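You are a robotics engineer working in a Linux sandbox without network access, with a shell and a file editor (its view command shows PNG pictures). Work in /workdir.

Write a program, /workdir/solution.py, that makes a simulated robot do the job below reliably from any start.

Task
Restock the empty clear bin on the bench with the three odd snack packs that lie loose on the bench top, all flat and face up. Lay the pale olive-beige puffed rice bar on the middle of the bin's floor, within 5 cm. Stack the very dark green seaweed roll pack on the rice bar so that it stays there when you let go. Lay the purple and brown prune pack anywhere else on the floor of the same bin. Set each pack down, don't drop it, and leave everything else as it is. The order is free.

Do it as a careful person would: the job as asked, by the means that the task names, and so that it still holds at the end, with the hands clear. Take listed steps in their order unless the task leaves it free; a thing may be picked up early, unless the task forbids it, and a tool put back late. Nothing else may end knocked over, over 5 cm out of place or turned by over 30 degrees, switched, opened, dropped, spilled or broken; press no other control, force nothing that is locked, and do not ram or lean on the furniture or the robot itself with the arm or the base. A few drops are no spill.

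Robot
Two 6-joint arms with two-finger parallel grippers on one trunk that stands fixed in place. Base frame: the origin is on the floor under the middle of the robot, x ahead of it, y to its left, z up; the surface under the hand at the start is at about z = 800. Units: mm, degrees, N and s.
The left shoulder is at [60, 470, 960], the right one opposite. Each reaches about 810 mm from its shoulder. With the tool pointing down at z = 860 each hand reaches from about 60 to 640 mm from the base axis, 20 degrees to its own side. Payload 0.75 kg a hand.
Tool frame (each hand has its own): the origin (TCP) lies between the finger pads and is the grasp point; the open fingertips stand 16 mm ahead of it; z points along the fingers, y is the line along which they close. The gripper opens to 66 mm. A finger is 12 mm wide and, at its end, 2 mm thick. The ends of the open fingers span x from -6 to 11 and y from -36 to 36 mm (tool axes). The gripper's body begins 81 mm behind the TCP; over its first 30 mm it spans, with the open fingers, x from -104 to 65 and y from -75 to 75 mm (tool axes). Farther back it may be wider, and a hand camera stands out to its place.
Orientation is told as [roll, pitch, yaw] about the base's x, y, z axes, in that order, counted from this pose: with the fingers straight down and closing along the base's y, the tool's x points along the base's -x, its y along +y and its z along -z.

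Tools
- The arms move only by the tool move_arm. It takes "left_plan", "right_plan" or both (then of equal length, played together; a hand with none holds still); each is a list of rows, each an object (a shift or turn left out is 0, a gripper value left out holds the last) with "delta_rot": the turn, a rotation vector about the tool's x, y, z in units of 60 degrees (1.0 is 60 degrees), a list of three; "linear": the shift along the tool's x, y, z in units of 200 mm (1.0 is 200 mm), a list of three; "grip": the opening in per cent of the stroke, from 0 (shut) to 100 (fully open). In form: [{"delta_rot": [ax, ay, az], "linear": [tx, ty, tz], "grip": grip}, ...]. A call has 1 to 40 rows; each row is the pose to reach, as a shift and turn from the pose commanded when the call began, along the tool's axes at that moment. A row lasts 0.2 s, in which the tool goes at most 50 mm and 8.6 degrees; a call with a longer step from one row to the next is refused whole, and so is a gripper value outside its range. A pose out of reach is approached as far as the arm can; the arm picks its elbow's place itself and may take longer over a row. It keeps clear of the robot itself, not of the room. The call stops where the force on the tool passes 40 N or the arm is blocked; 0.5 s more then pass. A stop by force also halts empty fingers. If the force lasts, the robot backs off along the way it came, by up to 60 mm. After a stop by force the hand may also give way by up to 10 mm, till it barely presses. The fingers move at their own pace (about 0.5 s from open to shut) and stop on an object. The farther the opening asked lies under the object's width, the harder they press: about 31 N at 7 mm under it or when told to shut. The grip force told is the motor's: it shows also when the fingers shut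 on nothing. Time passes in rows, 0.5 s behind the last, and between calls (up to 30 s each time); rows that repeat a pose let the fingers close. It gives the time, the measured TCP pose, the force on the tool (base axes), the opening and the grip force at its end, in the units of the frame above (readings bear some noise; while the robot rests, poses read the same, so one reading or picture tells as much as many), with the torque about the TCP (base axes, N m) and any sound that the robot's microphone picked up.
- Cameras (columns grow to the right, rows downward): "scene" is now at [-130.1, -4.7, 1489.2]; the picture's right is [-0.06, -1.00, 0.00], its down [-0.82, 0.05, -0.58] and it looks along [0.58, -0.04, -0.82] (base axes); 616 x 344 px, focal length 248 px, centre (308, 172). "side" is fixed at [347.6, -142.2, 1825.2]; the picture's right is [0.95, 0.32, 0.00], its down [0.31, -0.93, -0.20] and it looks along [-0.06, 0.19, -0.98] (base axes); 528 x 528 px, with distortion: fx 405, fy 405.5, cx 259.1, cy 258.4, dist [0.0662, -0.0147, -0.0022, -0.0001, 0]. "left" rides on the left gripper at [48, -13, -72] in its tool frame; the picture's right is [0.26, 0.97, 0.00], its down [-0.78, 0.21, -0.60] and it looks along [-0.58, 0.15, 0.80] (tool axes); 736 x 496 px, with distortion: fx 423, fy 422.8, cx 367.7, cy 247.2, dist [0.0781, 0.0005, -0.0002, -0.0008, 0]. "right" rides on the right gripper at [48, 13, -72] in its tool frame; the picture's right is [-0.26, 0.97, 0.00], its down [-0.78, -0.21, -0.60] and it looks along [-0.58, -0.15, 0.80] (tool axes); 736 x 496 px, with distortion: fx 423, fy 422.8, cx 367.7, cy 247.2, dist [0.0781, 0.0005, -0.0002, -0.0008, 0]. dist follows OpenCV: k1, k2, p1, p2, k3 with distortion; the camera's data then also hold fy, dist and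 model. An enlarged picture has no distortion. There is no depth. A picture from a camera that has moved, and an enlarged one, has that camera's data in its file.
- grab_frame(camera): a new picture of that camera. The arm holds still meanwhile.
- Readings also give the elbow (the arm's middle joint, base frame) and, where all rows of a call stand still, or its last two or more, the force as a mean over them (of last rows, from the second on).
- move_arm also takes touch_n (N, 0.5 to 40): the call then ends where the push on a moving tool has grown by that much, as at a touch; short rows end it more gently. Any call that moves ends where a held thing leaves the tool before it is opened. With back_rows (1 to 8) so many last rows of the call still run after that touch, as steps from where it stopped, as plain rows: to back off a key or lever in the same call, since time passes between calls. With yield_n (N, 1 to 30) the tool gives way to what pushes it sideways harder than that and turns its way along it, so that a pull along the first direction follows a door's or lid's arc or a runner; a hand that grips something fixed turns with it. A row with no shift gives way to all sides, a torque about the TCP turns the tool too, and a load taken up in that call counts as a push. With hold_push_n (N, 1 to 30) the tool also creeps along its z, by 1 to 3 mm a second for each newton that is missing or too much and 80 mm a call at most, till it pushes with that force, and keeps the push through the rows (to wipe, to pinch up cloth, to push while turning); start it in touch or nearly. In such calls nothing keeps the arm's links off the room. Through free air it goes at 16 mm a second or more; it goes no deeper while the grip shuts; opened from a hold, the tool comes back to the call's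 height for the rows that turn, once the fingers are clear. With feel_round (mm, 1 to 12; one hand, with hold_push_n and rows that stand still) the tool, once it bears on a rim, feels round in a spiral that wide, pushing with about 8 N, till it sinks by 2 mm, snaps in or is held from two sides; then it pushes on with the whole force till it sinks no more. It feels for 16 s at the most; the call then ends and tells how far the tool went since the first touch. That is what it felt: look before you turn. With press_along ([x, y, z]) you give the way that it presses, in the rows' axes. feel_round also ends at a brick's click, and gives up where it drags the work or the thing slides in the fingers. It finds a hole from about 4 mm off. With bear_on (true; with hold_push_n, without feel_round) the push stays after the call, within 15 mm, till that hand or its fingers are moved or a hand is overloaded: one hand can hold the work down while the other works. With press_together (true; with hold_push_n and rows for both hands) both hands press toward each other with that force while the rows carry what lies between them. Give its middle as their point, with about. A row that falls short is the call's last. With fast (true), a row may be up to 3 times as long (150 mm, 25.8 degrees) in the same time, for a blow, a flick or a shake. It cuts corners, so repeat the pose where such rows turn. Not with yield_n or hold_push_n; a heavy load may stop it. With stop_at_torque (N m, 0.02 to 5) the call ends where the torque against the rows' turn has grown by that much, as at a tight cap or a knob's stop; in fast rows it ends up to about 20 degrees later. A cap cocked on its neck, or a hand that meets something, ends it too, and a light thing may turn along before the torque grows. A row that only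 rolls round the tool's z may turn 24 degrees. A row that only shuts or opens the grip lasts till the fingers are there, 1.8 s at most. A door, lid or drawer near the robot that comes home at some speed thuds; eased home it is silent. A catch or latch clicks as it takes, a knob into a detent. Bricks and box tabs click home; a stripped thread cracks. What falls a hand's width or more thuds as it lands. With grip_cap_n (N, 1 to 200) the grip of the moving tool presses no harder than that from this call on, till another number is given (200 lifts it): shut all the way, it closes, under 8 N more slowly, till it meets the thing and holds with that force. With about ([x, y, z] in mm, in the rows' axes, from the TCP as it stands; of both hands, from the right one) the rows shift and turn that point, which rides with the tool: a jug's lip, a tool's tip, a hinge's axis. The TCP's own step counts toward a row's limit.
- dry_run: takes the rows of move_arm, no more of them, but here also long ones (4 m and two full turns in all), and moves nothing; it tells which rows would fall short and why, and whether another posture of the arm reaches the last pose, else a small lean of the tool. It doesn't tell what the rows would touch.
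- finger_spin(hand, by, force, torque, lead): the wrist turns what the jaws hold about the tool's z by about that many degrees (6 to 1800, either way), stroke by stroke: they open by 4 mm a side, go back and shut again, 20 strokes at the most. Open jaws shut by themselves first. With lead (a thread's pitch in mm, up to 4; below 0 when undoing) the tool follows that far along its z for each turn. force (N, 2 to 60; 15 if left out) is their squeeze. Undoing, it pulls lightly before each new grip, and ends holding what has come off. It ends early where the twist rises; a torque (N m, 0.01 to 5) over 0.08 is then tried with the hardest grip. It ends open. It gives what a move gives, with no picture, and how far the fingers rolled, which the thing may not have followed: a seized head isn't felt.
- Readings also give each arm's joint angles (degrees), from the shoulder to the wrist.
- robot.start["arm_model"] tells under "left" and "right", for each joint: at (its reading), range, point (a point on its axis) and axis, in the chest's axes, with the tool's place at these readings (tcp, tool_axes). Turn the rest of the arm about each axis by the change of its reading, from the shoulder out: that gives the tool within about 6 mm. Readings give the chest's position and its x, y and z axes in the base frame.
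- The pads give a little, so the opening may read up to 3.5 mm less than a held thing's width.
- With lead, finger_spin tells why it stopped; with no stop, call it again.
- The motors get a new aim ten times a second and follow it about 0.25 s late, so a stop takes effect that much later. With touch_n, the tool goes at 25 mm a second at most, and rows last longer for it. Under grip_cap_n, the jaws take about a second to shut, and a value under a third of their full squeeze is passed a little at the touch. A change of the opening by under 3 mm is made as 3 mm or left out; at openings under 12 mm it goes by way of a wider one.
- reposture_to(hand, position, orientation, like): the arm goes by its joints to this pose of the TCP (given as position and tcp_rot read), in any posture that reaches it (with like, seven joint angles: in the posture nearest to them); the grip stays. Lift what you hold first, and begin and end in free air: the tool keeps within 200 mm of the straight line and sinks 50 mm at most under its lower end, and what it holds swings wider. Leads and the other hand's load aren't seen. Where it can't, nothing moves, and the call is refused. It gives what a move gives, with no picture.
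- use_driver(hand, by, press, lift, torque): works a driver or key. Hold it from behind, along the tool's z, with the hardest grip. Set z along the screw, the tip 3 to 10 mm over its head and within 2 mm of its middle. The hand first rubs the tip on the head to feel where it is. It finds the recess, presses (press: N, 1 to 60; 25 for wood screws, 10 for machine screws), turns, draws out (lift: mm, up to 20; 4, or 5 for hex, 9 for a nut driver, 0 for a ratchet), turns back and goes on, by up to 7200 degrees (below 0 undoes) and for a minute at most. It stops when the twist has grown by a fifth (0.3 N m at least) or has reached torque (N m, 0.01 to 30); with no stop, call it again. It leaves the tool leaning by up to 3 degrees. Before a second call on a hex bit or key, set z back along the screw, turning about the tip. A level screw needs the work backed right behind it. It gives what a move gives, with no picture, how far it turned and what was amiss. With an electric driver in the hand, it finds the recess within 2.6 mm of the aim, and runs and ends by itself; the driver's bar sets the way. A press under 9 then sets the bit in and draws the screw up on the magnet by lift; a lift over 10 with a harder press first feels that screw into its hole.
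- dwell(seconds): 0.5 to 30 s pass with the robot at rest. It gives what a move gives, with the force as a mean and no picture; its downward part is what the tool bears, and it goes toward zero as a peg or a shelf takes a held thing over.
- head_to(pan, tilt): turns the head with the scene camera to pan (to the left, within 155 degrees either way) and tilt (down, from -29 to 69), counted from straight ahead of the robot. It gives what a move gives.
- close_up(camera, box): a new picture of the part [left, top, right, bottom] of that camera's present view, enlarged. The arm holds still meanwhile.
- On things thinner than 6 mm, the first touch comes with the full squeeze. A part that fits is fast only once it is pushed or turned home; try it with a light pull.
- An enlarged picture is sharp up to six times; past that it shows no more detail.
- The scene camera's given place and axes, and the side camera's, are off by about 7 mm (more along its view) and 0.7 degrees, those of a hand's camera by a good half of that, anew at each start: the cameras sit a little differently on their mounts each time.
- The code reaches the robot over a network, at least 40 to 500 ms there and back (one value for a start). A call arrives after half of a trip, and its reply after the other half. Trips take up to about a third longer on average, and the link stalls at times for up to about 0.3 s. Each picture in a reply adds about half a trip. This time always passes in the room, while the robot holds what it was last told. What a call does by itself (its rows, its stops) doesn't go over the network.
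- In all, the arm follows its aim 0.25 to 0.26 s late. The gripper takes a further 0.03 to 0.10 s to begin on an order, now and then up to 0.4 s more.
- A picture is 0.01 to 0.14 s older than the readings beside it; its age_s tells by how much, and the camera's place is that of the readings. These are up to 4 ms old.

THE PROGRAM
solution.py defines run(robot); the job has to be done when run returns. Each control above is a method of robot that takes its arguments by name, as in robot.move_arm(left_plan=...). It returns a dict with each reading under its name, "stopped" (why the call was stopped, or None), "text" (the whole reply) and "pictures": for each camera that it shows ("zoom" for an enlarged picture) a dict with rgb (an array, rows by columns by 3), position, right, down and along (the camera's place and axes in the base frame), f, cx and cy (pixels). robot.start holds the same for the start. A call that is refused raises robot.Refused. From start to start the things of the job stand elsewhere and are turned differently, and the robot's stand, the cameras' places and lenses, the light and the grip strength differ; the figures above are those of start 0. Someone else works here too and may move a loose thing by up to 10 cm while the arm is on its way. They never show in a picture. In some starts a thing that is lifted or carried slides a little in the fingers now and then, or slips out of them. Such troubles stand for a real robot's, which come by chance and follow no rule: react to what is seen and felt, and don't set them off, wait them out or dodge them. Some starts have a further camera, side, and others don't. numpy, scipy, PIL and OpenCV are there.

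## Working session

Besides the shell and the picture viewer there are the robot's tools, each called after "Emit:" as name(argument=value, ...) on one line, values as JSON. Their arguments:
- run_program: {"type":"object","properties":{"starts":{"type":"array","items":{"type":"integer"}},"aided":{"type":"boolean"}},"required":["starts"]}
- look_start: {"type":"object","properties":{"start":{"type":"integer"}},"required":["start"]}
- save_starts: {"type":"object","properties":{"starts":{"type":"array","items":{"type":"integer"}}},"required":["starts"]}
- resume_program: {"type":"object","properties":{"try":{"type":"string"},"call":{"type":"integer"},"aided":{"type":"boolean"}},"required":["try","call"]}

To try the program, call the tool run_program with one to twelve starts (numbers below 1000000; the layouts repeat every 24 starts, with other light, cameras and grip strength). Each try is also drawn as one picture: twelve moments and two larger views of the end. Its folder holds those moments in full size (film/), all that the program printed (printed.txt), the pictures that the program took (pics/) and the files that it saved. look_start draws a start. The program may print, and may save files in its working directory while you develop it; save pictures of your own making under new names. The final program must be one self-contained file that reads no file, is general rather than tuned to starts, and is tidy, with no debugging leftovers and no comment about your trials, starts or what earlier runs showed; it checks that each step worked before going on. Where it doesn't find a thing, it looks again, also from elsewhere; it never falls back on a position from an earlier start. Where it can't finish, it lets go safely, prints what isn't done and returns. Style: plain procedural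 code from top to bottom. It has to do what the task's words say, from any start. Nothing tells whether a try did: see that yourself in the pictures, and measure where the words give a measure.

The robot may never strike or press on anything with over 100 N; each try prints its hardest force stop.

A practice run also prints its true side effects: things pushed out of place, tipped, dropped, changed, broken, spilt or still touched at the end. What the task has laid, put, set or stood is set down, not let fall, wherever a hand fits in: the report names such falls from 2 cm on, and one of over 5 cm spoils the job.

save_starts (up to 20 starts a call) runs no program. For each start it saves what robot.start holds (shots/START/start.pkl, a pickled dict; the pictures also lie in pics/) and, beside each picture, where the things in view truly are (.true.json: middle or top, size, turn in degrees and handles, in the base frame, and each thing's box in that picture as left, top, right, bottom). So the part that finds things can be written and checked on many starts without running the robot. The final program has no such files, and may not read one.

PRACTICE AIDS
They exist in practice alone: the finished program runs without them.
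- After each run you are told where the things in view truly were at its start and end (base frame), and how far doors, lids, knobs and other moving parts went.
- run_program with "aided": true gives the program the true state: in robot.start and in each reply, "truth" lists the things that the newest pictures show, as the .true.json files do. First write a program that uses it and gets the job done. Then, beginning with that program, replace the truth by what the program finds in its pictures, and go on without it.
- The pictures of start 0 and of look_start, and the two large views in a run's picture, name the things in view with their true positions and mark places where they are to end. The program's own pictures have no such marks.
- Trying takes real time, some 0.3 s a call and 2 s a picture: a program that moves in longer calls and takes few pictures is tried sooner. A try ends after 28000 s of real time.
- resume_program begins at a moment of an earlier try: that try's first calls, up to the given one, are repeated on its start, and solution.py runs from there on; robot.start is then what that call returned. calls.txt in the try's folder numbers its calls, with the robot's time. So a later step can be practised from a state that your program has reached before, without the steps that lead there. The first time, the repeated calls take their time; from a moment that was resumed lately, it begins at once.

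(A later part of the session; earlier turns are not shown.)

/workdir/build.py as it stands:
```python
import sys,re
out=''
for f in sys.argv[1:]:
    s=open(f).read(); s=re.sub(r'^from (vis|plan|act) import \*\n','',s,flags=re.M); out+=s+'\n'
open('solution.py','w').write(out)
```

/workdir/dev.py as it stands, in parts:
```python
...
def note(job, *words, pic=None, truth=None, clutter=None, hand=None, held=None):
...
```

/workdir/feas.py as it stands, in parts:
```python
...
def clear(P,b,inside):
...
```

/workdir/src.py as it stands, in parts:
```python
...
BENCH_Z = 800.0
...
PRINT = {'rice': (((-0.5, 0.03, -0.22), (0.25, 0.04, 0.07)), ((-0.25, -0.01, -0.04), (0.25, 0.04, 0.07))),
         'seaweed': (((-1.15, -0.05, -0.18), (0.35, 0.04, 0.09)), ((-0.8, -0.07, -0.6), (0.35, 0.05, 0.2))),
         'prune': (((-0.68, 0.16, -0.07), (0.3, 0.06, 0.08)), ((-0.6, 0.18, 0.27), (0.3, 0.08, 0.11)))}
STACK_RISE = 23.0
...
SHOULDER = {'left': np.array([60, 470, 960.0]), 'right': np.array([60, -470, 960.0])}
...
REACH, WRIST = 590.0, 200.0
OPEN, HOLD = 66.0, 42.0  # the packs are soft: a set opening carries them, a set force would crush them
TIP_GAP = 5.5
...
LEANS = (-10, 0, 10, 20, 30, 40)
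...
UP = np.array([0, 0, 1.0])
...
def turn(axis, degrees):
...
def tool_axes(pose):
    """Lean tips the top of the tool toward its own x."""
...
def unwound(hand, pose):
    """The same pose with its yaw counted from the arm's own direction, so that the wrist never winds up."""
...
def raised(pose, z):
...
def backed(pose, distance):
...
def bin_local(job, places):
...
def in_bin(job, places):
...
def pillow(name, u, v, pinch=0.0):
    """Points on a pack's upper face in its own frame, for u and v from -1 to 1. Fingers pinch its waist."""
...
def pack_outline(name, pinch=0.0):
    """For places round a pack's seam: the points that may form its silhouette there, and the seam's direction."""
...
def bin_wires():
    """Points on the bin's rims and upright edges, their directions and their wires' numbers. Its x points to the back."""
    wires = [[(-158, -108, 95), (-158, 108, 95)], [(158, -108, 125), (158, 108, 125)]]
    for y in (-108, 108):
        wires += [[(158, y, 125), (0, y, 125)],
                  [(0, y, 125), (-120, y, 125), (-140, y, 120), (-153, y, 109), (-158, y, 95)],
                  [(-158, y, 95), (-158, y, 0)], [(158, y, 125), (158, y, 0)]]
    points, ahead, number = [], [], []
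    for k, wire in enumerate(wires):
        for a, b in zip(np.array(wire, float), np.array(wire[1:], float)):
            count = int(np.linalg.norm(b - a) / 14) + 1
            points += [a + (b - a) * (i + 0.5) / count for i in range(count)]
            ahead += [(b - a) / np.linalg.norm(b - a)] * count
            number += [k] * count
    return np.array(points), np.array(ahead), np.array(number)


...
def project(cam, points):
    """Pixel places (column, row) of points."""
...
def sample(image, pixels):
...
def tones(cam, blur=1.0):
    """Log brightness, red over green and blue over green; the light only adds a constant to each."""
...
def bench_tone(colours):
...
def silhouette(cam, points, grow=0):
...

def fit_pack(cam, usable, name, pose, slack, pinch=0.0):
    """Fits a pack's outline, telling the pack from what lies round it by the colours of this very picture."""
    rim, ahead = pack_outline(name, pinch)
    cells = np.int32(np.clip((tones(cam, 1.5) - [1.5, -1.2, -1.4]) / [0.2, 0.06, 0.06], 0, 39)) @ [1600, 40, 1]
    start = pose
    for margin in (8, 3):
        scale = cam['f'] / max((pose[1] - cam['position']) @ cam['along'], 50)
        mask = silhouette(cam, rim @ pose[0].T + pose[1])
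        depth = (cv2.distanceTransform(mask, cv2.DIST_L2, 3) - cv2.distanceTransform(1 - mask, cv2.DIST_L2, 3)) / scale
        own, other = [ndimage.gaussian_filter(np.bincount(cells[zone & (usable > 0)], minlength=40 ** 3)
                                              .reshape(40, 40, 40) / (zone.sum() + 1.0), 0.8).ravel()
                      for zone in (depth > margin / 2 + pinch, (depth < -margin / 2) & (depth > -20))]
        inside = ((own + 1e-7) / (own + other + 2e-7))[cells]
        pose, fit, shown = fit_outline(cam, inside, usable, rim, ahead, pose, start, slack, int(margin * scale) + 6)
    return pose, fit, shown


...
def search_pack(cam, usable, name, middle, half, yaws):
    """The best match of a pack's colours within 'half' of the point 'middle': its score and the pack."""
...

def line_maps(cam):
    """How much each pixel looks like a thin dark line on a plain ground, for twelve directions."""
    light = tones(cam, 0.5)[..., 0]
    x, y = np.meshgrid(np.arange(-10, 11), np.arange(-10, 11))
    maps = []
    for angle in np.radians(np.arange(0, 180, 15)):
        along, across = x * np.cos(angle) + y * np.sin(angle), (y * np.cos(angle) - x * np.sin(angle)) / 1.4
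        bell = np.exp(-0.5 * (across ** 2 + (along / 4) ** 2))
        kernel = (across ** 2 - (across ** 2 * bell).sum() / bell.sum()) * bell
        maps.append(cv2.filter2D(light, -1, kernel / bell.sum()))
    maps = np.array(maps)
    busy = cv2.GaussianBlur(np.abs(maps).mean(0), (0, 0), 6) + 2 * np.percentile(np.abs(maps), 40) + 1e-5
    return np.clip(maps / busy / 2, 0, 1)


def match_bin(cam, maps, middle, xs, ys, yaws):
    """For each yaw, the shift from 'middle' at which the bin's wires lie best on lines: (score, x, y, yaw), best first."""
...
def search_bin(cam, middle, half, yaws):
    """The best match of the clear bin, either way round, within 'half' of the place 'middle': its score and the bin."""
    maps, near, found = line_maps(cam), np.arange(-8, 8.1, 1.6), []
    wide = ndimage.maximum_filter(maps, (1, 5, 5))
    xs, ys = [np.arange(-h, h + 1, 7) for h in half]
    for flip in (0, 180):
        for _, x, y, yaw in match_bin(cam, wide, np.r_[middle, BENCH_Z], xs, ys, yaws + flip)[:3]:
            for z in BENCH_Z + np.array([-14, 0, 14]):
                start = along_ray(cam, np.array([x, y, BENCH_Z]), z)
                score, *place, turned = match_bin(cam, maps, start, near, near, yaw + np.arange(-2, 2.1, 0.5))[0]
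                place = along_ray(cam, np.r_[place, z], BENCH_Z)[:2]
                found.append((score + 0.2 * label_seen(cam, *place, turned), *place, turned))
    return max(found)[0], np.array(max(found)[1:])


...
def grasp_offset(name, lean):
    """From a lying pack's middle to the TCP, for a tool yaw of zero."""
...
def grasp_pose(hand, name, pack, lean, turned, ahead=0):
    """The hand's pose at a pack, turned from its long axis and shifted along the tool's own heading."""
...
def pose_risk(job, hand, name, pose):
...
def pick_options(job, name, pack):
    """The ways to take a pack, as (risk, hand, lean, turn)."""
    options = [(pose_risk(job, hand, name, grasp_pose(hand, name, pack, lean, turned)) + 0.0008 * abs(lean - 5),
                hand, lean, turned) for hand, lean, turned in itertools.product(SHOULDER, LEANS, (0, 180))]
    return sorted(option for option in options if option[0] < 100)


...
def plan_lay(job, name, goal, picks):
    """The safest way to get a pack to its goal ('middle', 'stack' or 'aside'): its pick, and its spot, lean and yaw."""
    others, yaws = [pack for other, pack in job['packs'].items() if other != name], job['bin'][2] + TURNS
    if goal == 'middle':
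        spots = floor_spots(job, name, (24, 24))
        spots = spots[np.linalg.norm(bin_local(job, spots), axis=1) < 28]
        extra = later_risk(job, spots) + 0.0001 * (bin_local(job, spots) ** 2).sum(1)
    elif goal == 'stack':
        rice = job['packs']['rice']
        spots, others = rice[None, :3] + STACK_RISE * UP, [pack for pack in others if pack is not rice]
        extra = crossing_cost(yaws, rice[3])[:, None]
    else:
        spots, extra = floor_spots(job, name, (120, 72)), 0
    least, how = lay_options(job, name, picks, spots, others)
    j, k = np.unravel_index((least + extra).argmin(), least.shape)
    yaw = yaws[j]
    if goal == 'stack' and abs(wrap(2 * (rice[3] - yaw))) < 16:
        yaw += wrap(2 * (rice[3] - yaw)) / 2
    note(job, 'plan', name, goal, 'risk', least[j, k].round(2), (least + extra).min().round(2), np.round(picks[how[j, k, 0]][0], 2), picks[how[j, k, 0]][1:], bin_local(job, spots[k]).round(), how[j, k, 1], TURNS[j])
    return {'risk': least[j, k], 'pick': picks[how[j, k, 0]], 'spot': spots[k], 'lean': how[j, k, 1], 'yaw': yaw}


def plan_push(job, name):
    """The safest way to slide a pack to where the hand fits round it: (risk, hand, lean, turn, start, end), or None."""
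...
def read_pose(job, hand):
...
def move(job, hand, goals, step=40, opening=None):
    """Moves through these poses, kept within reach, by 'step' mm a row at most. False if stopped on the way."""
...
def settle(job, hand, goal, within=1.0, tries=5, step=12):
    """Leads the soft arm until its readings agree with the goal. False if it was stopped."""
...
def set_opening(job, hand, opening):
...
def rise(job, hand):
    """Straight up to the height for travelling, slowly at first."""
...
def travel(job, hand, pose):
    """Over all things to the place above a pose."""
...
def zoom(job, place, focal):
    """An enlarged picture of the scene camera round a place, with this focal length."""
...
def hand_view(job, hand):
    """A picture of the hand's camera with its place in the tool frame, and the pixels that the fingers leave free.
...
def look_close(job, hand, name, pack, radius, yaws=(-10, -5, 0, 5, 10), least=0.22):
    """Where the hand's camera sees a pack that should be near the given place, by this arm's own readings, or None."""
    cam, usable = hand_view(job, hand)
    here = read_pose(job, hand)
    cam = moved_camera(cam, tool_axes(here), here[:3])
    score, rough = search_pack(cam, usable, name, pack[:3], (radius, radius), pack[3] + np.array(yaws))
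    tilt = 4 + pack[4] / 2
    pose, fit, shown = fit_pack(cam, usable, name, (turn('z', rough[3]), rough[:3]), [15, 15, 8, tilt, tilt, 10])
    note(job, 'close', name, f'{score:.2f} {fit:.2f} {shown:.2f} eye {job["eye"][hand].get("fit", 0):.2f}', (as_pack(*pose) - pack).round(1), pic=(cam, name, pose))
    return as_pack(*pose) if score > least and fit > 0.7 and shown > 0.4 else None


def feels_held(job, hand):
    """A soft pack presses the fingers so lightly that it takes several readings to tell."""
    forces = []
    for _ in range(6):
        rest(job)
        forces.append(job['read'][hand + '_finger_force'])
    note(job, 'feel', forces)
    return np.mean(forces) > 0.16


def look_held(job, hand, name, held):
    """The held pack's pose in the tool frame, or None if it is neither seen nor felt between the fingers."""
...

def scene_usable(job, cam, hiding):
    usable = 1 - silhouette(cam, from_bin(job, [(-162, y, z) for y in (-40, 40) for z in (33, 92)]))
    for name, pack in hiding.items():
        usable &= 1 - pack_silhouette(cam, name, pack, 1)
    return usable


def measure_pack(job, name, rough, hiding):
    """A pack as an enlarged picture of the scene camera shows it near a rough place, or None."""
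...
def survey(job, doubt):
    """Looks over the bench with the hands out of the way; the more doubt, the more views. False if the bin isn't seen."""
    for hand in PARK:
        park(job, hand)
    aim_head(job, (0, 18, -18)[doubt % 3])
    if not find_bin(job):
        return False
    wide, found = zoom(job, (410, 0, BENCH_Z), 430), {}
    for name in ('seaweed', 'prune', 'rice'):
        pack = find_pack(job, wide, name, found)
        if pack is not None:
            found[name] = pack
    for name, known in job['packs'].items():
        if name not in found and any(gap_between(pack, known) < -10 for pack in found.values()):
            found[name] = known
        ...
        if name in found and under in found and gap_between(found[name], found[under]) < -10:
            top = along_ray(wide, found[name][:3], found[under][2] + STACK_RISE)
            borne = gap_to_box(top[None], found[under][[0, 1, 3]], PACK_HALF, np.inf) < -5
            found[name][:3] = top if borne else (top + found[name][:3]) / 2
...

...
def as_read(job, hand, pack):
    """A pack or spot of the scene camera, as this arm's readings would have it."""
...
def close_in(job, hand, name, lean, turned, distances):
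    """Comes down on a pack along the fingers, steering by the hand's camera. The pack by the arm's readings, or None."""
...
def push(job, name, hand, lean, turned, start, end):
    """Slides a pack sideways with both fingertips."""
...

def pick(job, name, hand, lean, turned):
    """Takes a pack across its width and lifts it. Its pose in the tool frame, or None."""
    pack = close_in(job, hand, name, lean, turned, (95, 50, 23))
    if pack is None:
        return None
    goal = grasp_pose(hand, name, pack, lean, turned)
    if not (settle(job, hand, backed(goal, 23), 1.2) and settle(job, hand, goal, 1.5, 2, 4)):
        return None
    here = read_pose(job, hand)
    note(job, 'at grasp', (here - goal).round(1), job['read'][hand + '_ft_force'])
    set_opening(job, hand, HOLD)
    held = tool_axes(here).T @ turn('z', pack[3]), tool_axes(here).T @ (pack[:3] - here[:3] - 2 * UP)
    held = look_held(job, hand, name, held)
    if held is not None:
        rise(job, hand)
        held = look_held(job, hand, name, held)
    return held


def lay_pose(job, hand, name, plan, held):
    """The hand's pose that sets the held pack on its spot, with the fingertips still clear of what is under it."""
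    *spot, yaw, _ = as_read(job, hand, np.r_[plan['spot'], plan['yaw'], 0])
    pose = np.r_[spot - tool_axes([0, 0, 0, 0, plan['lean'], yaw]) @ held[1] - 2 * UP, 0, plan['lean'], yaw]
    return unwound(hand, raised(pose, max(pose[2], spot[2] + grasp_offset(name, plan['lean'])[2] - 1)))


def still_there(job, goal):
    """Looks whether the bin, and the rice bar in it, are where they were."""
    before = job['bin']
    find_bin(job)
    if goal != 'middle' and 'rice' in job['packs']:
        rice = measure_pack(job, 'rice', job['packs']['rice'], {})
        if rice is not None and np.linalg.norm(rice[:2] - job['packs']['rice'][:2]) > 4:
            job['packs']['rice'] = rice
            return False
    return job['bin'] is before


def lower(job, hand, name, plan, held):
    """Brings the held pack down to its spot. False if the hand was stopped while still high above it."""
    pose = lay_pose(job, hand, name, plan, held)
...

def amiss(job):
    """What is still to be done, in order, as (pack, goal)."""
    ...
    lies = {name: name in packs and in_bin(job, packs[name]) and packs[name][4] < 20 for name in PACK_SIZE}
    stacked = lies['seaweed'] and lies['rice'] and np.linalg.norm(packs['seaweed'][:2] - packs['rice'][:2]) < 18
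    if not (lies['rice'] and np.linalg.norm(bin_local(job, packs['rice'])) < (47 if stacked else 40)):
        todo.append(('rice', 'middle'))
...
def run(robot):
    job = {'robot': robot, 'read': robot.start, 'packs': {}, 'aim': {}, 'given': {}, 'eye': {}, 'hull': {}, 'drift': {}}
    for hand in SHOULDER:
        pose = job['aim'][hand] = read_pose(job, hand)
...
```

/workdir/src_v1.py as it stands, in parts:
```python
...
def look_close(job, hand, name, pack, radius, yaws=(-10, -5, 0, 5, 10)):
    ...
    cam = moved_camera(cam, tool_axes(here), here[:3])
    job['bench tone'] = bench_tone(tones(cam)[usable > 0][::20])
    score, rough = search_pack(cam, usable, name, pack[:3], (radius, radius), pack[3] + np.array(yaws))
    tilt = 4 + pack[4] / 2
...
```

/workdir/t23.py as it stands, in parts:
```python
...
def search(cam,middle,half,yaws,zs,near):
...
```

```bash
cd /workdir && cp src.py src_v2.py && python - <<'EOF'
s=open('src.py').read()
def rep(a,b,new):
    global s
    i=s.index(a); j=s.index(b,i) if b else len(s)
    s=s[:i]+new+s[j:]
def sub(a,b):
    global s
    assert s.count(a)==1,(a,s.count(a))
    s=s.replace(a,b)
sub("HOLD = 66.0, 42.0","HOLD = 66.0, 43.0")
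sub("    wires = [[(-158, -108, 95), (-158, 108, 95)], [(158, -108, 125), (158, 108, 125)]]\n    for y in (-108, 108):\n        wires += [[(158, y, 125), (0, y, 125)],",
    "    wires = [[(158, -108, 125), (158, 108, 125)]]\n    for y in (-108, 108):\n        wires += [[(158, y, 125), (0, y, 125)], [(-158, y, 95), (-158, y * 0.42, 95)],")
sub("match_bin(cam, maps, start, near, near, yaw","match_bin(cam, maps, start, 2 * near, near, yaw")
sub("np.arange(-8, 8.1, 1.6), []","np.arange(-8, 8.1, 1.0), []")
sub("match_bin(cam, maps, start, 2 * near, near, yaw","match_bin(cam, maps, start, 2 * near, near[::2], yaw")
rep("def fit_pack(","    cells = np.int32(np.clip((tones",'''def fit_pack(cam, usable, name, pose, slack):
    """Fits a pack's outline, fresh or with the waist that fingers leave. The pose, how well it fits, how much is seen."""
    return max((fit_waisted(cam, usable, name, pose, slack, pinch) for pinch in (0, 3)), key=lambda found: found[1])


def fit_waisted(cam, usable, name, pose, slack, pinch):
    """Fits one outline, telling the pack from what lies round it by the colours of this very picture."""
    rim, ahead = pack_outline(name, pinch)
''')
sub("def line_maps(cam):",'''def face_pattern(cam, light, name, rot, pos, margin=0):
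    """The fine pattern on the middle of a pack's face, spread out flat at a pixel a mm."""
    u, v = np.meshgrid(np.arange(-30 - margin, 31 + margin), np.arange(-16 - margin // 4, 17 + margin // 4))
    z = pillow(name, np.clip(u / 52, -0.6, 0.6), np.clip(v / 29, -0.55, 0.55))[..., 2]
    flat = sample(light, project(cam, np.dstack([u, v, z]) @ rot.T + pos))
    return np.tanh((cv2.GaussianBlur(flat, (0, 0), 0.7) - cv2.GaussianBlur(flat, (0, 0), 3)) / 0.1)


def line_maps(cam):''')
sub("    score, rough = search_pack(cam, usable, name, pack[:3], (radius, radius)","    job['bench tone'] = bench_tone(tones(cam)[usable > 0][::20])\n    score, rough = search_pack(cam, usable, name, pack[:3], (radius, radius)")
sub("if score > least and fit > 0.7 and shown > 0.4","if score > least and fit > 0.45 and shown > 0.4")
rep("def feels_held(","def scene_usable(",'''def look_held(job, hand, name):
    """Where the gripped pack's middle is now, in the tool frame, or None if it is no longer between the fingers.

    It presses too lightly to be felt, so it is known by its colours and by the pattern it showed when gripped."""
    cam, _ = hand_view(job, hand)
    colours = tones(cam, 1.5)
    rot, pos, pattern = job['grip']
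    found = []
    for down, pitch in itertools.product(range(-2, 19, 2), range(-20, 21, 5)):
        turned, moved = turn('y', pitch) @ rot, pos + [0, 0, down]
        match = cv2.matchTemplate(face_pattern(cam, colours[..., 0], name, turned, moved, 20), pattern, cv2.TM_CCOEFF_NORMED)
        _, same, _, (column, row) = cv2.minMaxLoc(match)
        found.append((same - 0.008 * abs(down - 2) - 0.003 * abs(pitch), *(moved + turned @ [column - 20, row - 5, 0])))
    same, *place = max(found)
    between = colours[silhouette(cam, [(x, y, 5) for x in (-12, 14) for y in (-16, 16)]) > 0] - job['bench tone']
    like = np.max([np.exp(-0.125 * (((between - mean) / spread) ** 2).sum(-1)) for mean, spread in PRINT[name]], 0).mean()
    note(job, 'held', name, f'{same:.2f} like {like:.2f}', (place - pos).round(), job['read'][hand + '_finger_force'], pic=(cam, name, (rot, np.array(place))), truth=name, hand=hand, held=(rot, np.array(place)))
    return None if same + like < 0.65 else np.array(place) if same > 0.4 else pos


def see_bin(job, near=None):
    """The bin as the scene camera shows it, near a known place or anywhere on the bench, or None."""
    if near is None:
        cam = zoom(job, (410, 20, 850), 520)
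        score, found = search_bin(cam, (415, 20), (126, 238), np.arange(-90, 90, 3))
    else:
        cam = zoom(job, np.r_[near[:2], 850], 560)
        score, found = search_bin(cam, near[:2], (105, 105), near[2] + np.arange(-15, 16, 3))
    note(job, 'bin', round(score, 2), found.round(1), pic=(cam, 'bin', (turn('z', found[2]), np.r_[found[:2], BENCH_Z])), truth='bin')
    return found if score > 0.75 else None


def find_bin(job):
    """Finds the bin, or follows it with all that lies in it. False if it isn't seen."""
    found = see_bin(job, job['bin']) if 'bin' in job else None
    if found is None:
        found = see_bin(job)
    if found is None:
        return False
    for pack in job['packs'].values():
        if in_bin(job, pack) and np.linalg.norm(found[:2] - job['bin'][:2]) > 8:
            pack[:2] = found[:2] + turn('z', found[2])[:2, :2] @ bin_local(job, pack)
            pack[3] += found[2] - job['bin'][2]
    job['bin'] = found
    return True


''')
sub("found[under][2] + STACK_RISE)","found[under][2] + 19)")
sub("""    options = [(pose_risk(job, hand, name, grasp_pose(hand, name, pack, lean, turned)) + 0.0008 * abs(lean - 5),
                hand, lean, turned) for hand, lean, turned in itertools.product(SHOULDER, LEANS, (0, 180))]
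""","""    options = [(pose_risk(job, hand, name, grasp_pose(hand, name, pack, lean, turned)) + 0.0008 * abs(lean - 5)
                + 0.03 * job['misses'].count((name, hand, lean, turned)), hand, lean, turned)
               for hand, lean, turned in itertools.product(SHOULDER, LEANS, (0, 180))]
""")
sub("The ways to take a pack, as (risk, hand, lean, turn).","The ways to take a pack, as (risk, hand, lean, turn). A way that has missed counts as riskier.")
sub("""its pick, and its spot, lean and yaw.\"\"\"
""","""its pick, spot, lean and yaw, or None.\"\"\"
    if not picks or (goal == 'stack' and 'rice' not in job['packs']):
        return None
""")
sub("    return {'risk': least[j, k], 'pick': picks[how[j, k, 0]], 'spot': spots[k], 'lean': how[j, k, 1], 'yaw': yaw}",
    "    return {'pick': picks[how[j, k, 0]], 'spot': spots[k], 'lean': how[j, k, 1], 'yaw': yaw} if least[j, k] < 2 else None")
rep("def pick(","def amiss(",'''def pick(job, name, hand, lean, turned):
    """Takes a pack across its width and lifts it. Where it sits in the tool frame, or None."""
    pack = close_in(job, hand, name, lean, turned, (95, 50, 23))
    if pack is None:
        return None
    goal = grasp_pose(hand, name, pack, lean, turned)
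    if not (settle(job, hand, backed(goal, 23), 1.2) and settle(job, hand, goal, 1.5, 2, 4)):
        return None
    here = read_pose(job, hand)
    note(job, 'at grasp', (here - goal).round(1), job['read'][hand + '_ft_force'])
    set_opening(job, hand, HOLD)
    cam, _ = hand_view(job, hand)
    rot, pos = tool_axes(here).T @ turn('z', pack[3]), tool_axes(here).T @ (pack[:3] - here[:3])
    job['grip'] = rot, pos, face_pattern(cam, tones(cam, 1.5)[..., 0], name, rot, pos)
    rise(job, hand)
    return look_held(job, hand, name)


def lay_pose(job, hand, name, plan, held):
    """The hand's pose that sets the held pack on its spot, with the fingertips still clear of what is under it."""
    *spot, yaw, _ = as_read(job, hand, np.r_[plan['spot'], plan['yaw'], 0])
    pose = np.r_[spot - tool_axes([0, 0, 0, 0, plan['lean'], yaw]) @ held - 2 * UP, 0, plan['lean'], yaw]
    return unwound(hand, raised(pose, max(pose[2], spot[2] + grasp_offset(name, plan['lean'])[2] - 1)))


def still_there(job, goal):
    """Whether the bin, and the rice bar to be stacked on, are seen where they were."""
    found = see_bin(job, job['bin'])
    if found is None or np.linalg.norm(found[:2] - job['bin'][:2]) > 14:
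        return False
    if goal != 'stack':
        return True
    rice = measure_pack(job, 'rice', job['packs']['rice'], {})
    return rice is not None and np.linalg.norm(rice[:2] - job['packs']['rice'][:2]) < 14


def lower(job, hand, name, plan, held):
    """Brings the held pack down to its spot. True once it is down or lost, False if the hand was stopped high above."""
    pose = lay_pose(job, hand, name, plan, held)
    if not (travel(job, hand, pose) and move(job, hand, [raised(pose, pose[2] + 40)], 20)):
        return False
    held = look_held(job, hand, name)
    if held is None:
        rise(job, hand)
        return True
    pose = lay_pose(job, hand, name, plan, held)
    if settle(job, hand, raised(pose, pose[2] + 14), 1.5):
        settle(job, hand, pose, 1.5, 2, 3)
    note(job, 'down', (read_pose(job, hand) - pose).round(1), job['read'][hand + '_ft_force'], truth=name)
    return read_pose(job, hand)[2] < pose[2] + 16


def lay(job, name, goal, plan, held):
    """Carries the held pack to its goal, till it is down or lost. If the way stays barred, it goes back where it lay."""
    origin, (_, hand, lean, turned) = job['packs'][name], plan['pick']
    for looked_again in range(3):
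        travel(job, hand, lay_pose(job, hand, name, plan, held))
        held = look_held(job, hand, name)
        if held is None or ((looked_again or still_there(job, goal)) and lower(job, hand, name, plan, held)):
            return
        survey(job, 0)
        plan = plan_lay(job, name, goal, [plan['pick']])
        if plan is None:
            break
    for _ in range(3):
        if lower(job, hand, name, {'spot': origin[:3], 'lean': lean, 'yaw': origin[3] + turned}, held):
            return


def transfer(job, name, goal):
    """One try at bringing a pack to its goal; where the hand doesn't fit round it, it is only slid clear.

    False if there is no safe way to do either."""
    plan = plan_lay(job, name, goal, pick_options(job, name, job['packs'][name]))
    if plan is None or plan['pick'][0] > 0.15:
        slide = plan_push(job, name)
        note(job, 'push', slide)
        if slide and slide[0] < (1.5 if plan is None else plan['pick'][0] + 0.1):
            push(job, name, *slide[1:])
            return True
    if plan is None:
        return False
    hand = plan['pick'][1]
    # An arm's error changes with its posture, so it first sees the rice bar from where it is going to stack on it.
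    if goal == 'stack':
        close_in(job, hand, 'rice', plan['lean'], plan['yaw'] - job['packs']['rice'][3], (100, 60, 42))
    drift = job['drift'][hand]
    held = pick(job, name, *plan['pick'][1:])
    if goal == 'stack':
        job['drift'][hand] = drift
    if held is None:
        job['misses'].append((name, *plan['pick'][1:]))
    else:
        lay(job, name, goal, plan, held)
    set_opening(job, hand, OPEN)
    rise(job, hand)
    return True


''')
sub("""    stacked = lies['seaweed'] and lies['rice'] and np.linalg.norm(packs['seaweed'][:2] - packs['rice'][:2]) < 18
""","""    stacked = (lies['seaweed'] and lies['rice'] and
               np.linalg.norm(((packs['seaweed'] - packs['rice'])[:3] @ turn('z', packs['rice'][3]))[:2] / (25, 15)) < 1)
""")
sub("""    job = {'robot': robot, 'read': robot.start, 'packs': {}, 'aim': {}, 'given': {}, 'eye': {}, 'hull': {}, 'drift': {}}
""","""    job = {'robot': robot, 'read': robot.start, 'packs': {}, 'misses': [],
           'aim': {}, 'given': {}, 'eye': {}, 'hull': {}, 'drift': {}}
""")
open('src.py','w').write(s)
EOF
python build.py src.py dev.py && python -c "import solution"; cat > summ.py <<'EOF'
import sys,re,glob
for d in sorted(glob.glob(f'runs/{sys.argv[1]}_start*'), key=lambda p:int(p.split('start')[1])):
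    try: L=open(d+'/notes.txt').read().splitlines()
    except: print(d,'no notes'); continue
    plans=[l for l in L if ' plan ' in l]
    held=sorted((round(float(l.split()[3])+float(l.split()[5]),2),float(l.split()[3]),l.split()[2][0]) for l in L if l.split()[1]=='held')
    close=[(float(l.split()[3]),float(l.split()[4])) for l in L if l.split()[1]=='close']
    bins=[float(l.split()[2]) for l in L if l.split()[1]=='bin']
    slide=max([sum(float(v)**2 for v in re.search(r'\[(.*?)\]',l).group(1).split())**.5 for l in L if l.split()[1]=='held']+[0])
    print(d[5:].replace('_start','.'), 't',L[-1].split()[0],'R',sum(' TODO' in l for l in L),' '.join(l.split()[2][0]+l.split()[5] for l in plans),
      'push',sum(l.split()[1]=='push' and 'None' not in l for l in L),'stop',sum(' STOP' in l for l in L),'bin',min(bins),'close',min(c[0] for c in close) if close else None,min(c[1] for c in close) if close else None,
      'held',*held[:2],'slide',round(slide), open(d+'/printed.txt').read()[:8].replace('\n','|'))
EOF
```

```text
(no output)
```

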